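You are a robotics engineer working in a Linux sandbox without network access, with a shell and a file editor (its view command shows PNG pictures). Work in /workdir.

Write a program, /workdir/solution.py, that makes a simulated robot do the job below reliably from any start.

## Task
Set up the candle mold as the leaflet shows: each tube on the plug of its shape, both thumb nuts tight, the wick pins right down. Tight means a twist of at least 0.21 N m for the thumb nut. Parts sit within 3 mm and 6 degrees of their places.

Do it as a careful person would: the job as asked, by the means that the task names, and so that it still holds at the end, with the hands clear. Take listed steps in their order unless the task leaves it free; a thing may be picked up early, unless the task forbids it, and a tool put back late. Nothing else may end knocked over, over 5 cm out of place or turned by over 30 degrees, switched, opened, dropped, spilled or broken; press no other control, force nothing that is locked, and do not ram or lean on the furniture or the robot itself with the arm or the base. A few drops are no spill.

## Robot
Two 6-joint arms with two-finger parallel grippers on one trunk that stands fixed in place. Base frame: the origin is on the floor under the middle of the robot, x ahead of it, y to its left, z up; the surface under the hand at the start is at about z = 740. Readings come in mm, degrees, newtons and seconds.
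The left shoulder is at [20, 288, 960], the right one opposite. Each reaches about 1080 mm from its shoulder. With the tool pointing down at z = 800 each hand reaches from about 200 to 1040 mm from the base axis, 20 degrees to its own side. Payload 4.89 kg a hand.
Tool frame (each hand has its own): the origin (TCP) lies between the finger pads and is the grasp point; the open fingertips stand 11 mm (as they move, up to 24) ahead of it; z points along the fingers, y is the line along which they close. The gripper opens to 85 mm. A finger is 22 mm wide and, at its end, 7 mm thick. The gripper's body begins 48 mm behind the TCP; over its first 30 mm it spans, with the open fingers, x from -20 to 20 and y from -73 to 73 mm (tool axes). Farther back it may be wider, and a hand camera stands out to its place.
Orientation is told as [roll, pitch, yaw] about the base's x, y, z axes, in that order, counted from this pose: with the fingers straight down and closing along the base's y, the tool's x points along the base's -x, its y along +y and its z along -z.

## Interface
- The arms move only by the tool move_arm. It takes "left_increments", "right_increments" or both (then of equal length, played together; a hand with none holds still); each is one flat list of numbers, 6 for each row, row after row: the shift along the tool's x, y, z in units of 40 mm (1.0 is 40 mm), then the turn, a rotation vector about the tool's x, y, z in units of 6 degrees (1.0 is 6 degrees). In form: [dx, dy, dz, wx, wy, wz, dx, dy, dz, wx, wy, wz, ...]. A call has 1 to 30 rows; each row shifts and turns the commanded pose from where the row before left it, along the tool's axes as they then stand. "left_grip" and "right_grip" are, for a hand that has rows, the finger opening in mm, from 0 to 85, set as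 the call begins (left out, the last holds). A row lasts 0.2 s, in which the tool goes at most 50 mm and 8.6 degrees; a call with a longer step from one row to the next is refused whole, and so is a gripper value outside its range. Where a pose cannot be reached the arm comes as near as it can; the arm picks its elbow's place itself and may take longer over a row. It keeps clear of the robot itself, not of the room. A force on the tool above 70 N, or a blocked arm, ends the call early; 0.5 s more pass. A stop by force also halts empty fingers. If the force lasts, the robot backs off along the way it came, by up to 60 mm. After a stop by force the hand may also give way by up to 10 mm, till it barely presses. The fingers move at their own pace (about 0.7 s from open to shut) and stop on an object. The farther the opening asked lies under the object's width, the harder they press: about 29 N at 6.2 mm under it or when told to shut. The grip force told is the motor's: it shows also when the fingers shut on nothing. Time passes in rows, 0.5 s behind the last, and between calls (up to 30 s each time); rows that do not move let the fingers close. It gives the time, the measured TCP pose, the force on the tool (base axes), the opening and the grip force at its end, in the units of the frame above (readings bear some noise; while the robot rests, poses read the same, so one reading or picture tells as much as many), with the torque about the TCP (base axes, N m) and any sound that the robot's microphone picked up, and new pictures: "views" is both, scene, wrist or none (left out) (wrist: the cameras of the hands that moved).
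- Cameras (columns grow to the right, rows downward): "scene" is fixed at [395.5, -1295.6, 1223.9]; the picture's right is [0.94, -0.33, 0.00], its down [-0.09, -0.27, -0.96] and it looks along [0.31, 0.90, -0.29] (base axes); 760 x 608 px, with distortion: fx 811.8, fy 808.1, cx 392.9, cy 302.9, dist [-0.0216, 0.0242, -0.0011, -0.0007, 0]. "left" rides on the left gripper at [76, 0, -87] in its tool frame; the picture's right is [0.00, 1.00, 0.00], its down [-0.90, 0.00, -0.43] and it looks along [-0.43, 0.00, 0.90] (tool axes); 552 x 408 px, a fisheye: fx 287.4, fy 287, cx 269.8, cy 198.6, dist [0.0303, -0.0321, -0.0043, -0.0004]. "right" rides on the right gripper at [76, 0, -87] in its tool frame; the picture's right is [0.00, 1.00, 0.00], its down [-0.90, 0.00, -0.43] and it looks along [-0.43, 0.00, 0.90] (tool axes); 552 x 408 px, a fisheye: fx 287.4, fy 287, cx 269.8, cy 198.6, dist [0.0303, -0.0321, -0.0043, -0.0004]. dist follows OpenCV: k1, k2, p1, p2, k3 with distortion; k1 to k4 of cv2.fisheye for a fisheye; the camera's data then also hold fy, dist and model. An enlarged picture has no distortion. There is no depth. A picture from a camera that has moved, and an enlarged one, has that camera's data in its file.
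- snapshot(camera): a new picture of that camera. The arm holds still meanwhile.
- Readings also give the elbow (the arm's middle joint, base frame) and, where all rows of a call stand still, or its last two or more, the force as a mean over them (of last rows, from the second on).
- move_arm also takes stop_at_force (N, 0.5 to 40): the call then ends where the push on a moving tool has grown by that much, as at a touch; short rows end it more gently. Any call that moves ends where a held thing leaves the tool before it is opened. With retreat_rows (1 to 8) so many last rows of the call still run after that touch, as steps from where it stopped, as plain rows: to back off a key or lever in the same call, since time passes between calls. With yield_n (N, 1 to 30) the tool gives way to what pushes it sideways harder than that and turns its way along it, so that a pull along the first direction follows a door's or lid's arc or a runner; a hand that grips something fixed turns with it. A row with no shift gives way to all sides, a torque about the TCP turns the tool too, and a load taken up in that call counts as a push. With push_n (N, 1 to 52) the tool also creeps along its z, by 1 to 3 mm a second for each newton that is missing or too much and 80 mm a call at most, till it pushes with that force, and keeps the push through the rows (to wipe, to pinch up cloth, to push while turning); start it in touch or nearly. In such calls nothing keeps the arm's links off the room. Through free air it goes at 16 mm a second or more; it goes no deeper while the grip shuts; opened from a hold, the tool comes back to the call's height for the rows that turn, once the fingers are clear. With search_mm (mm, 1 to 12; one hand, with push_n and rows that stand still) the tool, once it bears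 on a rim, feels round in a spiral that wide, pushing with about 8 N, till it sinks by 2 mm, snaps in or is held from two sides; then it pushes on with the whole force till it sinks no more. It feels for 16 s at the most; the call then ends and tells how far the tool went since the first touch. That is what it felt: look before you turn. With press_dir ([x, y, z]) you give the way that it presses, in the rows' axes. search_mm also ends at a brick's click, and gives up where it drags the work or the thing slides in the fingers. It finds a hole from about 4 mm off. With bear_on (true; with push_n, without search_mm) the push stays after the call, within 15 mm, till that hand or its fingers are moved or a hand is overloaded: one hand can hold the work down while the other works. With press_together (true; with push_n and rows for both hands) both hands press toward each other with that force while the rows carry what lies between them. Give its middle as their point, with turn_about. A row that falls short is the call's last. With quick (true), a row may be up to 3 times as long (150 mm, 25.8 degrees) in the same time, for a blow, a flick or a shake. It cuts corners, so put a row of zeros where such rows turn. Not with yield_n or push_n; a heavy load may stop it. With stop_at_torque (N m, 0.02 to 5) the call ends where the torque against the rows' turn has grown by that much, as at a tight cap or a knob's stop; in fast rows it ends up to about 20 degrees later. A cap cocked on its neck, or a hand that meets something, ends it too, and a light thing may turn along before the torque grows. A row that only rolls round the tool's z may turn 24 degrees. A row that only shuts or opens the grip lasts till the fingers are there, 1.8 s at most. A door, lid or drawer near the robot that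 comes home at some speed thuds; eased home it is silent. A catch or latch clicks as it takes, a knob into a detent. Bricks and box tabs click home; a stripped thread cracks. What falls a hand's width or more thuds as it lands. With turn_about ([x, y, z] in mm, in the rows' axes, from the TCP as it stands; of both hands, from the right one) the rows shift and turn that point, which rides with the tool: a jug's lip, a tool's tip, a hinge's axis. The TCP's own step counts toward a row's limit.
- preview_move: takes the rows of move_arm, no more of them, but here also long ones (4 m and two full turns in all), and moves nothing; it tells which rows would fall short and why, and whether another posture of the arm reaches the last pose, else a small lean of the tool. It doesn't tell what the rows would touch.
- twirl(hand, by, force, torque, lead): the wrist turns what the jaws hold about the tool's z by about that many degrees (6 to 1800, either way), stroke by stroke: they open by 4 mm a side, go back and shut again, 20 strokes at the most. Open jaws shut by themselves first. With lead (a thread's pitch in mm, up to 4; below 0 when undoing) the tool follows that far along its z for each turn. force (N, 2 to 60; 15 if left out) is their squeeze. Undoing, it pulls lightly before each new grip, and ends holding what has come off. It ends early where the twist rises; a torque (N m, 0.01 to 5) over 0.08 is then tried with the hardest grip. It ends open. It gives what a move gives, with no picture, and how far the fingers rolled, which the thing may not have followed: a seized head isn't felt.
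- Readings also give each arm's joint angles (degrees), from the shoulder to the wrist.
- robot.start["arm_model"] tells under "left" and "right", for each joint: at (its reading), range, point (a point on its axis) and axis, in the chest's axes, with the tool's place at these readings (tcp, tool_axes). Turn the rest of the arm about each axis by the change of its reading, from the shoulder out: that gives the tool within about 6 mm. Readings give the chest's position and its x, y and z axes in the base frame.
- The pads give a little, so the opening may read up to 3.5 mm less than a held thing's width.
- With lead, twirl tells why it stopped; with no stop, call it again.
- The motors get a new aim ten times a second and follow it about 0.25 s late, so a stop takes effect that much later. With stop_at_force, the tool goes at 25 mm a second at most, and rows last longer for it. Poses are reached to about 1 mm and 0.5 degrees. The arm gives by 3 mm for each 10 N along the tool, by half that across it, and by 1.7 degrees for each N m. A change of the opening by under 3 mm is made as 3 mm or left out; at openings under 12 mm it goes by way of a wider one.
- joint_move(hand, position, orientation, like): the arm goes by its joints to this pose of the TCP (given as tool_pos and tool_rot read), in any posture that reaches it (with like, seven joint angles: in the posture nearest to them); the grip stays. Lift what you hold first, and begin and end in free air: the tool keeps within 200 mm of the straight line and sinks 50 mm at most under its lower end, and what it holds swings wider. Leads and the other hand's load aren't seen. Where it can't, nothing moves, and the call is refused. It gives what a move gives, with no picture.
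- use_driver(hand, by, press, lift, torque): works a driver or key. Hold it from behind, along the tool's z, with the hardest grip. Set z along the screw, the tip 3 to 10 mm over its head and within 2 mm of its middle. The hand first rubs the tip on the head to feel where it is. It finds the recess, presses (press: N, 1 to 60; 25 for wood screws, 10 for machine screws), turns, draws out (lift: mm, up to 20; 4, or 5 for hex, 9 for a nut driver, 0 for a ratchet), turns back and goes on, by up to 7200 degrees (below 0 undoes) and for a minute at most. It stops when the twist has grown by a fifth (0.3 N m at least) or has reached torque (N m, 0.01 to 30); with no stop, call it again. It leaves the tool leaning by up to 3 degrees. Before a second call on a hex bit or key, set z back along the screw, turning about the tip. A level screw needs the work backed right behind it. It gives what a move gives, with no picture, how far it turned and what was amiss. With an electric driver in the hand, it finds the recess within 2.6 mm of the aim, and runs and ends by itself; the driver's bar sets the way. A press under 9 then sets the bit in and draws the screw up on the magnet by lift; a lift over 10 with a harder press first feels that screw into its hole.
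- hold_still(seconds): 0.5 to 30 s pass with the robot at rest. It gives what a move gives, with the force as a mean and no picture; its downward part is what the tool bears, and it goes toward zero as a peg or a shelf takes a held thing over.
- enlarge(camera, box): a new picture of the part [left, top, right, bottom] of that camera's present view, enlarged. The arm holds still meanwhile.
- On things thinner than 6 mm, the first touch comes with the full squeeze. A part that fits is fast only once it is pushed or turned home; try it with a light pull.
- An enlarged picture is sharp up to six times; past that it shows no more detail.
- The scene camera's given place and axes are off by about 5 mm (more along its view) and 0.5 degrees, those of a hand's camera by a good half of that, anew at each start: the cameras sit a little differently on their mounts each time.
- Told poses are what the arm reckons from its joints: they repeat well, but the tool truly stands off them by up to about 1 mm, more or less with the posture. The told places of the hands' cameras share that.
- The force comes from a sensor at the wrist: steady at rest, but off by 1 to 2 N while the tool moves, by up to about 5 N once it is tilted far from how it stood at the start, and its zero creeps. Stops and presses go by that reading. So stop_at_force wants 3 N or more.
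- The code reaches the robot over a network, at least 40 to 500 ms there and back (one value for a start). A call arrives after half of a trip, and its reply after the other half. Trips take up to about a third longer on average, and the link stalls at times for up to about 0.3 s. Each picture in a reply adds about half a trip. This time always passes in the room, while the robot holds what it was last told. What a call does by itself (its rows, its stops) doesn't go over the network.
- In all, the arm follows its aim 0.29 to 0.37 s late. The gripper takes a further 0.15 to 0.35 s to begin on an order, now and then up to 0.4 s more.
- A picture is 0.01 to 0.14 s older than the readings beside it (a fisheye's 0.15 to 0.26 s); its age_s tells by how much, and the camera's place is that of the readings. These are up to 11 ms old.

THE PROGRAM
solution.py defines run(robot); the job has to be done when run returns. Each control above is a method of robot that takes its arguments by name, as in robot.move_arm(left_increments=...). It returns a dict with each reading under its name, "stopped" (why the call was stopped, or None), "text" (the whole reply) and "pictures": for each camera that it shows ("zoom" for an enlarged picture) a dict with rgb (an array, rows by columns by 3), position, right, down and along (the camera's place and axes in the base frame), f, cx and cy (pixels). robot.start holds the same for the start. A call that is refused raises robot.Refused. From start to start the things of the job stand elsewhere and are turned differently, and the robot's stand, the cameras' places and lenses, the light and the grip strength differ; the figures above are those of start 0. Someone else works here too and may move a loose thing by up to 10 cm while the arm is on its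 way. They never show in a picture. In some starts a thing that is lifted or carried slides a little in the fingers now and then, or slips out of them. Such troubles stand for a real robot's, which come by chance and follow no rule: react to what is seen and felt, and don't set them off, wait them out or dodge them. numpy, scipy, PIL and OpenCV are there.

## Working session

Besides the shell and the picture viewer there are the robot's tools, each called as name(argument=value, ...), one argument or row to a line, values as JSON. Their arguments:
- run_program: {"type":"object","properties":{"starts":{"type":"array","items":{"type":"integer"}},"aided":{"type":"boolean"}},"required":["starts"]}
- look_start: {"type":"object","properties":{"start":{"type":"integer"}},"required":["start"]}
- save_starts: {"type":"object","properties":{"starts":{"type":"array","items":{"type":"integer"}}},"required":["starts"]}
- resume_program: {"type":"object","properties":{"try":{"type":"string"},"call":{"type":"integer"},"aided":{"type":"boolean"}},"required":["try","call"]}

Start 0 reads:
clock: 0.0
left_tool_pos: [544.7, 134.7, 1096.5]
left_tool_rot: [0.1, -0.1, -0.1]
left_contact_force: [0.0, 0.0, 0.0]
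left_torque: [0.0, 0.0, 0.0]
left_finger_gap: 85.3
left_grasp_force: 0.2
left_joint angles: [16.7, 7.6, 0.0, 88.7, 96.3, 90.1, 16.6]
left_elbow: [112.0, 397.2, 1381.1]
right_tool_pos: [550.8, -251.6, 1015.6]
right_tool_rot: [0.0, 0.0, 0.0]
right_contact_force: [0.0, 0.0, 0.0]
right_torque: [0.0, 0.0, 0.0]
right_finger_gap: 85.3
right_grasp_force: 0.0
right_joint angles: [4.0, 4.1, 0.0, 104.8, 108.8, 90.0, 4.0]
right_elbow: [89.1, -411.1, 1383.9]
chest position: [-0.0, -0.1, 960.1]
chest axes: [[1.0, -0.0004, 0.0], [0.0004, 1.0, 0.0], [0.0, 0.0, 1.0]]
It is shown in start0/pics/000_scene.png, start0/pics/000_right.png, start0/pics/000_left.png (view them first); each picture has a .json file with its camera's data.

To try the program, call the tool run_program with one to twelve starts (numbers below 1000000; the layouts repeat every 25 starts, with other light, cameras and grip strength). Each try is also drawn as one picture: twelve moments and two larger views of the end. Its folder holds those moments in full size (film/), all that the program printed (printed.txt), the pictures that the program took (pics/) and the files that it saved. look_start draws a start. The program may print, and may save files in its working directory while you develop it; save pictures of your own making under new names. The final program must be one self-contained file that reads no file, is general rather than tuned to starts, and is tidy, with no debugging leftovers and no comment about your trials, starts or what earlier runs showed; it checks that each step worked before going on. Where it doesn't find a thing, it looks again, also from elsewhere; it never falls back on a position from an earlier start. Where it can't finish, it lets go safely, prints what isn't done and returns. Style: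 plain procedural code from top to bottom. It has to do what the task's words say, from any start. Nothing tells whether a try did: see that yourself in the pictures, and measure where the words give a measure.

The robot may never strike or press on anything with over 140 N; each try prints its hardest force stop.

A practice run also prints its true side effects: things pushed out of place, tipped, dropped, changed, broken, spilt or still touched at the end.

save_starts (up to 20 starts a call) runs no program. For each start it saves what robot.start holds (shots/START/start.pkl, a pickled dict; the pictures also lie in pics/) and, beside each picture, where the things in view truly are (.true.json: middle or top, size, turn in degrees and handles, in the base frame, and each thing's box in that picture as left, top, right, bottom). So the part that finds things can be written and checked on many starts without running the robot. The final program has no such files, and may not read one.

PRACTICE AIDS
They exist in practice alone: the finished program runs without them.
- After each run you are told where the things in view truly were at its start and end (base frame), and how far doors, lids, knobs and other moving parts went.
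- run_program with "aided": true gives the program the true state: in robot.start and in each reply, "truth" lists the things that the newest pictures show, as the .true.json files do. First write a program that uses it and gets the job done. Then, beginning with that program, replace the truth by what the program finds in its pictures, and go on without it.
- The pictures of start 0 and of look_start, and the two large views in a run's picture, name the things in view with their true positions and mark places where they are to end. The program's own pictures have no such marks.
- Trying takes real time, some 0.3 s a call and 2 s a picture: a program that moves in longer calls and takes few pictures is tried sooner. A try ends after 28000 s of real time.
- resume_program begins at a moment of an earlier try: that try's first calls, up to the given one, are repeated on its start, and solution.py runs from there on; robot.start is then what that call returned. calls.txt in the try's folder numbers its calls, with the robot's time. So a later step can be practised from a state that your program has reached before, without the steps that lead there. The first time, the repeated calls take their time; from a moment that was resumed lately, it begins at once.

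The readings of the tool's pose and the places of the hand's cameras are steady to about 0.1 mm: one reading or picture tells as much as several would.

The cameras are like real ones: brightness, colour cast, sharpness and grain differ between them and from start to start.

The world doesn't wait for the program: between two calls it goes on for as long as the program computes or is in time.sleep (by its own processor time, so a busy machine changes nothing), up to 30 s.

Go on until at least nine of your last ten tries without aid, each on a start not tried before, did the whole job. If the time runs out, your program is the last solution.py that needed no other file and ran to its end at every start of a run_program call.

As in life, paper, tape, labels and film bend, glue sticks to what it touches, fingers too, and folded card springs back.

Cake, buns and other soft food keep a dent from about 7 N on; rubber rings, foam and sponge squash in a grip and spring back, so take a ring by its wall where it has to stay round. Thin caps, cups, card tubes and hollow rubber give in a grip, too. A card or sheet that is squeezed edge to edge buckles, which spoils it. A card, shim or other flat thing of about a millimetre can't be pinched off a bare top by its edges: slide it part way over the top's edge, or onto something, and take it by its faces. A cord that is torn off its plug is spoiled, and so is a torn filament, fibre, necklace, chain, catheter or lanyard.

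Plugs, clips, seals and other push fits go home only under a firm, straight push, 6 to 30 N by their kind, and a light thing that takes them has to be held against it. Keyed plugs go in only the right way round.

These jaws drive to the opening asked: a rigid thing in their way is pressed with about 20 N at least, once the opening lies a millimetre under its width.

```bash
cd /workdir; ls -laR . | head -50; cat start0/pics/*.json; nproc; free -g; python3 -c "import cv2, numpy, scipy; print(cv2.__version__, numpy.__version__, scipy.__version__)"; pip list 2>/dev/null
```

```text
.:
total 16
drwxr-xr-x  4 agent agent 4096 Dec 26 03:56 .
drwxr-xr-x 22 root  root  4096 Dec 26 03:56 ..
drwxr-xr-x  2 agent agent 4096 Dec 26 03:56 pics
drwxr-xr-x  3 agent agent 4096 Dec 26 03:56 start0

./pics:
total 8
drwxr-xr-x 2 agent agent 4096 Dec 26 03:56 .
drwxr-xr-x 4 agent agent 4096 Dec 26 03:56 ..

./start0:
total 12
drwxr-xr-x 3 agent agent 4096 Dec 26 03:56 .
drwxr-xr-x 4 agent agent 4096 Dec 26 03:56 ..
drwxr-xr-x 2 agent agent 4096 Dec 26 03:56 pics

./start0/pics:
total 1308
drwxr-xr-x 2 agent agent   4096 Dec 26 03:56 .
drwxr-xr-x 3 agent agent   4096 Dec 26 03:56 ..
-rw-r--r-- 1 agent agent    271 Jan  1  1970 000_left.json
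-rw-r--r-- 1 agent agent 278840 Jan  1  1970 000_left.png
-rw-r--r-- 1 agent agent    274 Jan  1  1970 000_right.json
-rw-r--r-- 1 agent agent 322504 Jan  1  1970 000_right.png
-rw-r--r-- 1 agent agent    275 Jan  1  1970 000_scene.json
-rw-r--r-- 1 agent agent 711523 Jan  1  1970 000_scene.png
{"position": [468.6, 136.4, 1184.5], "right": [0.0022, 1.0, 0.0011], "down": [0.9018, -0.0025, 0.4321], "along": [0.4321, 0.0001, -0.9018], "f": 287.4, "cx": 269.8, "cy": 198.6, "fy": 287.0, "dist": [0.0303, -0.0321, -0.0043, -0.0004], "model": "fisheye", "age_s": 0.223}{"position": [474.7, -252.0, 1101.8], "right": [0.0007, 1.0, -0.0001], "down": [0.9022, -0.0005, 0.4314], "along": [0.4314, -0.0005, -0.9022], "f": 287.4, "cx": 269.8, "cy": 198.6, "fy": 287.0, "dist": [0.0303, -0.0321, -0.0043, -0.0004], "model": "fisheye", "age_s": 0.191}{"position": [395.5, -1295.6, 1223.9], "right": [0.945, -0.327, 0.0], "down": [-0.0945, -0.2731, -0.9573], "along": [0.3131, 0.9047, -0.289], "f": 811.8, "cx": 392.9, "cy": 302.9, "fy": 808.1, "dist": [-0.0216, 0.0242, -0.0011, -0.0007, 0], "model": "radial", "age_s": 0.118}2
               total        used        free      shared  buff/cache   available
Mem:               3           0           3           0           0           3
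Swap:              0           0           0
4.12.0 2.3.5 1.16.1
```

View /workdir/start0/pics/000_scene.png

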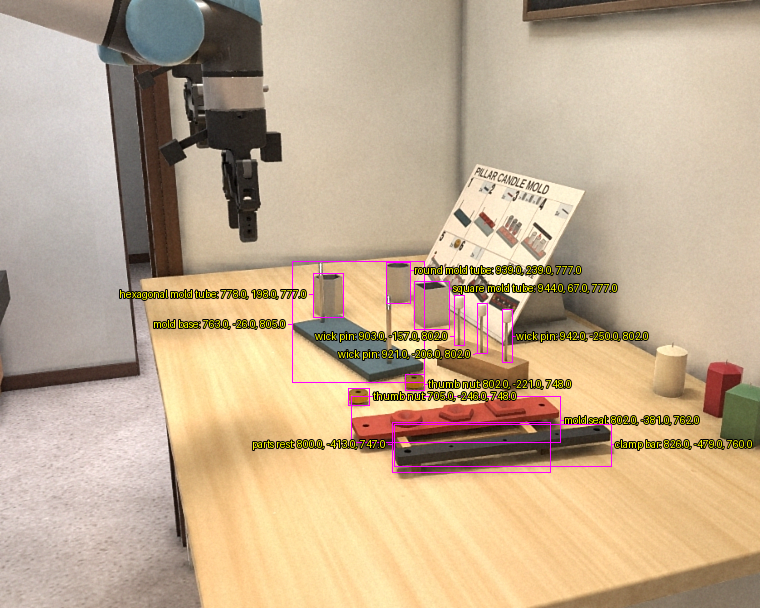

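View /workdir/start0/pics/000_right.png

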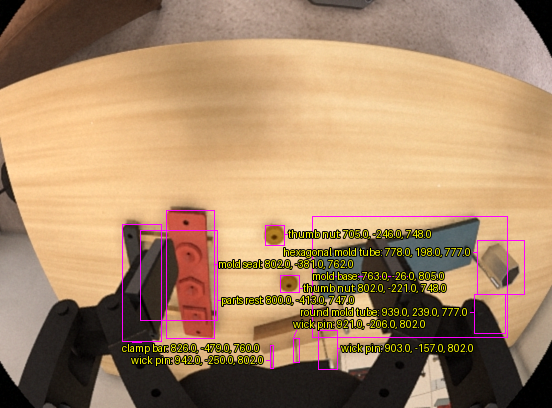

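View /workdir/start0/pics/000_left.png

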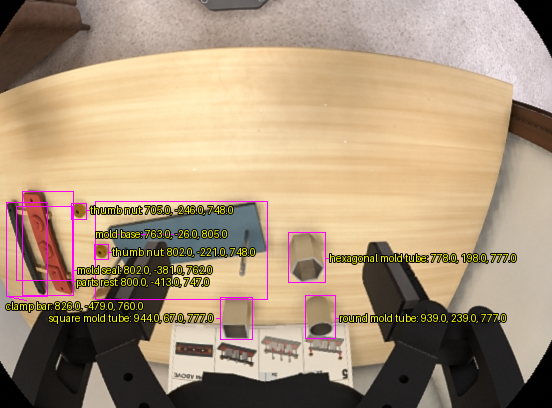

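save_starts(
  starts=[0,1,2,3,4,5,6,7,8,9,10,11],
)

```text
shots/0: start.pkl, pics/000_scene.true.json, pics/000_right.true.json, pics/000_left.true.json
shots/1: start.pkl, pics/000_scene.true.json, pics/000_right.true.json, pics/000_left.true.json
shots/2: start.pkl, pics/000_scene.true.json, pics/000_right.true.json, pics/000_left.true.json
shots/3: start.pkl, pics/000_scene.true.json, pics/000_right.true.json, pics/000_left.true.json
shots/4: start.pkl, pics/000_scene.true.json, pics/000_right.true.json, pics/000_left.true.json
shots/5: start.pkl, pics/000_scene.true.json, pics/000_right.true.json, pics/000_left.true.json
shots/6: start.pkl, pics/000_scene.true.json, pics/000_right.true.json, pics/000_left.true.json
shots/7: start.pkl, pics/000_scene.true.json, pics/000_right.true.json, pics/000_left.true.json
shots/8: start.pkl, pics/000_scene.true.json, pics/000_right.true.json, pics/000_left.true.json
shots/9: start.pkl, pics/000_scene.true.json, pics/000_right.true.json, pics/000_left.true.json
shots/10: start.pkl, pics/000_scene.true.json, pics/000_right.true.json, pics/000_left.true.json
shots/11: start.pkl, pics/000_scene.true.json, pics/000_right.true.json, pics/000_left.true.json
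```

```bash
cd /workdir; ls -R shots | head -40; cat shots/0/*.true.json shots/0/pics/*.true.json 2>/dev/null | head -100
```

```text
shots:
0
1
10
11
2
3
4
5
6
7
8
9

shots/0:
pics
start.pkl

shots/0/pics:
000_left.json
000_left.png
000_left.true.json
000_right.json
000_right.png
000_right.true.json
000_scene.json
000_scene.png
000_scene.true.json

shots/1:
pics
start.pkl

shots/1/pics:
000_left.json
000_left.png
000_left.true.json
000_right.json
000_right.png
000_right.true.json
{"time_s": 0.0, "things": [{"name": "mold base", "centre": [763.0, -26.0, 805.0], "size": [300.0, 100.0, 131.0], "yaw": -79.0, "tilt": 0, "foot_top_z": [740.0, 871.0], "box": [95, 201, 267, 299]}, {"name": "mold seal", "centre": [802.0, -381.0, 762.0], "size": [280.0, 58.0, 16.0], "yaw": -4.0, "tilt": 0, "foot_top_z": [754.0, 770.0], "box": [22, 191, 73, 295]}, {"name": "round mold tube", "centre": [939.0, 239.0, 777.0], "size": [49.0, 49.0, 75.0], "yaw": -18.0, "tilt": 0, "foot_top_z": [740.0, 815.0], "box": [305, 295, 335, 338]}, {"name": "hexagonal mold tube", "centre": [778.0, 198.0, 777.0], "size": [58.0, 50.0, 75.0], "yaw": -79.0, "tilt": 0, "foot_top_z": [740.0, 815.0], "box": [288, 232, 325, 282]}, {"name": "square mold tube", "centre": [944.0, 67.0, 777.0], "size": [50.0, 50.0, 75.0], "yaw": 3.0, "tilt": 0, "foot_top_z": [740.0, 815.0], "box": [220, 297, 252, 339]}, {"name": "clamp bar", "centre": [826.0, -479.0, 760.0], "size": [280.0, 24.0, 12.0], "yaw": 174.0, "tilt": 0, "foot_top_z": [754.0, 766.0], "box": [6, 202, 47, 296]}, {"name": "wick pin", "centre": [903.0, -157.0, 802.0], "size": [15.0, 15.0, 112.0], "yaw": -67.0, "tilt": 2, "foot_top_z": [746.0, 858.0]}, {"name": "wick pin", "centre": [921.0, -206.0, 802.0], "size": [15.0, 15.0, 112.0], "yaw": -67.0, "tilt": 2, "foot_top_z":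 [746.0, 858.0]}, {"name": "wick pin", "centre": [942.0, -250.0, 802.0], "size": [15.0, 15.0, 112.0], "yaw": -67.0, "tilt": 2, "foot_top_z": [746.0, 858.0]}, {"name": "thumb nut", "centre": [705.0, -246.0, 748.0], "size": [29.0, 29.0, 16.0], "yaw": -55.0, "tilt": 0, "foot_top_z": [740.0, 756.0], "box": [71, 203, 86, 219]}, {"name": "thumb nut", "centre": [802.0, -221.0, 748.0], "size": [29.0, 29.0, 16.0], "yaw": -92.0, "tilt": 0, "foot_top_z": [740.0, 756.0], "box": [94, 244, 108, 259]}, {"name": "parts rest", "centre": [800.0, -413.0, 747.0], "size": [182.0, 135.0, 14.0], "yaw": -4.0, "tilt": 0, "foot_top_z": [740.0, 754.0], "box": [16, 206, 72, 280]}]}{"time_s": 0.0, "things": [{"name": "mold base", "centre": [763.0, -26.0, 805.0], "size": [300.0, 100.0, 131.0], "yaw": -79.0, "tilt": 0, "foot_top_z": [740.0, 871.0], "box": [312, 216, 507, 337]}, {"name": "mold seal", "centre": [802.0, -381.0, 762.0], "size": [280.0, 58.0, 16.0], "yaw": -4.0, "tilt": 0, "foot_top_z": [754.0, 770.0], "box": [166, 210, 214, 338]}, {"name": "round mold tube", "centre": [939.0, 239.0, 777.0], "size": [49.0, 49.0, 75.0], "yaw": -18.0, "tilt": 0, "foot_top_z": [740.0, 815.0], "box": [474, 294, 505, 333]}, {"name": "hexagonal mold tube", "centre": [778.0, 198.0, 777.0], "size": [58.0, 50.0, 75.0], "yaw": -79.0, "tilt": 0, "foot_top_z": [740.0, 815.0], "box": [477, 240, 524, 294]}, {"name": "square mold tube", "centre": [944.0, 67.0, 777.0], "size": [50.0, 50.0, 75.0], "yaw": 3.0, "tilt": 0, "foot_top_z": [740.0, 815.0]}, {"name": "clamp bar", "centre": [826.0, -479.0, 760.0], "size": [280.0, 24.0, 12.0], "yaw": 174.0, "tilt": 0, "foot_top_z": [754.0, 766.0], "box": [122, 224, 161, 341]}, {"name": "wick pin", "centre": [903.0, -157.0, 802.0], "size": [15.0, 15.0, 112.0], "yaw": -67.0, "tilt": 2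, "foot_top_z": [746.0, 858.0], "box": [318, 330, 337, 369]}, {"name": "wick pin", "centre": [921.0, -206.0, 802.0], "size": [15.0, 15.0, 112.0], "yaw": -67.0, "tilt": 2, "foot_top_z": [746.0, 858.0], "box": [293, 338, 299, 362]}, {"name": "wick pin", "centre": [942.0, -250.0, 802.0], "size": [15.0, 15.0, 112.0], "yaw": -67.0, "tilt": 2, "foot_top_z": [746.0, 858.0], "box": [270, 345, 273, 368]}, {"name": "thumb nut", "centre": [705.0, -246.0, 748.0], "size": [29.0, 29.0, 16.0], "yaw": -55.0, "tilt": 0, "foot_top_z": [740.0, 756.0], "box": [265, 225, 284, 245]}, {"name": "thumb nut", "centre": [802.0, -221.0, 748.0], "size": [29.0, 29.0, 16.0], "yaw": -92.0, "tilt": 0, "foot_top_z": [740.0, 756.0], "box": [280, 275, 299, 292]}, {"name": "parts rest", "centre": [800.0, -413.0, 747.0], "size": [182.0, 135.0, 14.0], "yaw": -4.0, "tilt": 0, "foot_top_z": [740.0, 754.0], "box": [140, 230, 217, 320]}]}{"time_s": 0.0, "things": [{"name": "mold base", "centre": [763.0, -26.0, 805.0], "size": [300.0, 100.0, 131.0], "yaw": -79.0, "tilt": 0, "foot_top_z": [740.0, 871.0], "box": [292, 261, 424, 382]}, {"name": "mold seal", "centre": [802.0, -381.0, 762.0], "size": [280.0, 58.0, 16.0], "yaw": -4.0, "tilt": 0, "foot_top_z": [754.0, 770.0], "box": [351, 396, 560, 442]}, {"name": "round mold tube", "centre": [939.0, 239.0, 777.0], "size": [49.0, 49.0, 75.0], "yaw": -18.0, "tilt": 0, "foot_top_z": [740.0, 815.0], "box": [386, 262, 410, 303]}, {"name": "hexagonal mold tube", "centre": [778.0, 198.0, 777.0], "size": [58.0, 50.0, 75.0], "yaw": -79.0, "tilt": 0, "foot_top_z": [740.0, 815.0], "box": [313, 273, 343, 317]}, {"name": "square mold tube", "centre": [944.0, 67.0, 777.0], "size": [50.0, 50.0, 75.0], "yaw": 3.0, "tilt": 0, "foot_top_z": [740.0, 815.0], "box": [414, 281, 449, 329]}, {"name":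 "clamp bar", "centre": [826.0, -479.0, 760.0], "size": [280.0, 24.0, 12.0], "yaw": 174.0, "tilt": 0, "foot_top_z": [754.0, 766.0], "box": [394, 424, 611, 466]}, {"name": "wick pin", "centre": [903.0, -157.0, 802.0], "size": [15.0, 15.0, 112.0], "yaw": -67.0, "tilt": 2, "foot_top_z": [746.0, 858.0], "box": [454, 295, 464, 345]}, {"name": "wick pin", "centre": [921.0, -206.0, 802.0], "size": [15.0, 15.0, 112.0], "yaw": -67.0, "tilt": 2, "foot_top_z": [746.0, 858.0], "box": [477, 303, 487, 353]}, {"name": "wick pin", "centre": [942.0, -250.0, 802.0], "size": [15.0, 15.0, 112.0], "yaw": -67.0, "tilt": 2, "foot_top_z": [746.0, 858.0], "box": [502, 309, 512, 362]}, {"name": "thumb nut", "centre": [705.0, -246.0, 748.0], "size": [29.0, 29.0, 16.0], "yaw": -55.0, "tilt": 0, "foot_top_z": [740.0, 756.0], "box": [348, 388, 369, 405]}, {"name": "thumb nut", "centre": [802.0, -221.0, 748.0], "size": [29.0, 29.0, 16.0], "yaw": -92.0, "tilt": 0, "foot_top_z": [740.0, 756.0], "box": [405, 374, 424, 390]}, {"name": "parts rest", "centre": [800.0, -413.0, 747.0], "size": [182.0, 135.0, 14.0], "yaw": -4.0, "tilt": 0, "foot_top_z": [740.0, 754.0], "box": [392, 422, 550, 472]}]}
```

save_starts(
  starts=[12,13,14,15,16,17,18,19,20,21,22,23,24],
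)

```text
shots/12: start.pkl, pics/000_scene.true.json, pics/000_right.true.json, pics/000_left.true.json
shots/13: start.pkl, pics/000_scene.true.json, pics/000_right.true.json, pics/000_left.true.json
shots/14: start.pkl, pics/000_scene.true.json, pics/000_right.true.json, pics/000_left.true.json
shots/15: start.pkl, pics/000_scene.true.json, pics/000_right.true.json, pics/000_left.true.json
shots/16: start.pkl, pics/000_scene.true.json, pics/000_right.true.json, pics/000_left.true.json
shots/17: start.pkl, pics/000_scene.true.json, pics/000_right.true.json, pics/000_left.true.json
shots/18: start.pkl, pics/000_scene.true.json, pics/000_right.true.json, pics/000_left.true.json
shots/19: start.pkl, pics/000_scene.true.json, pics/000_right.true.json, pics/000_left.true.json
shots/20: start.pkl, pics/000_scene.true.json, pics/000_right.true.json, pics/000_left.true.json
shots/21: start.pkl, pics/000_scene.true.json, pics/000_right.true.json, pics/000_left.true.json
shots/22: start.pkl, pics/000_scene.true.json, pics/000_right.true.json, pics/000_left.true.json
shots/23: start.pkl, pics/000_scene.true.json, pics/000_right.true.json, pics/000_left.true.json
shots/24: start.pkl, pics/000_scene.true.json, pics/000_right.true.json, pics/000_left.true.json
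```

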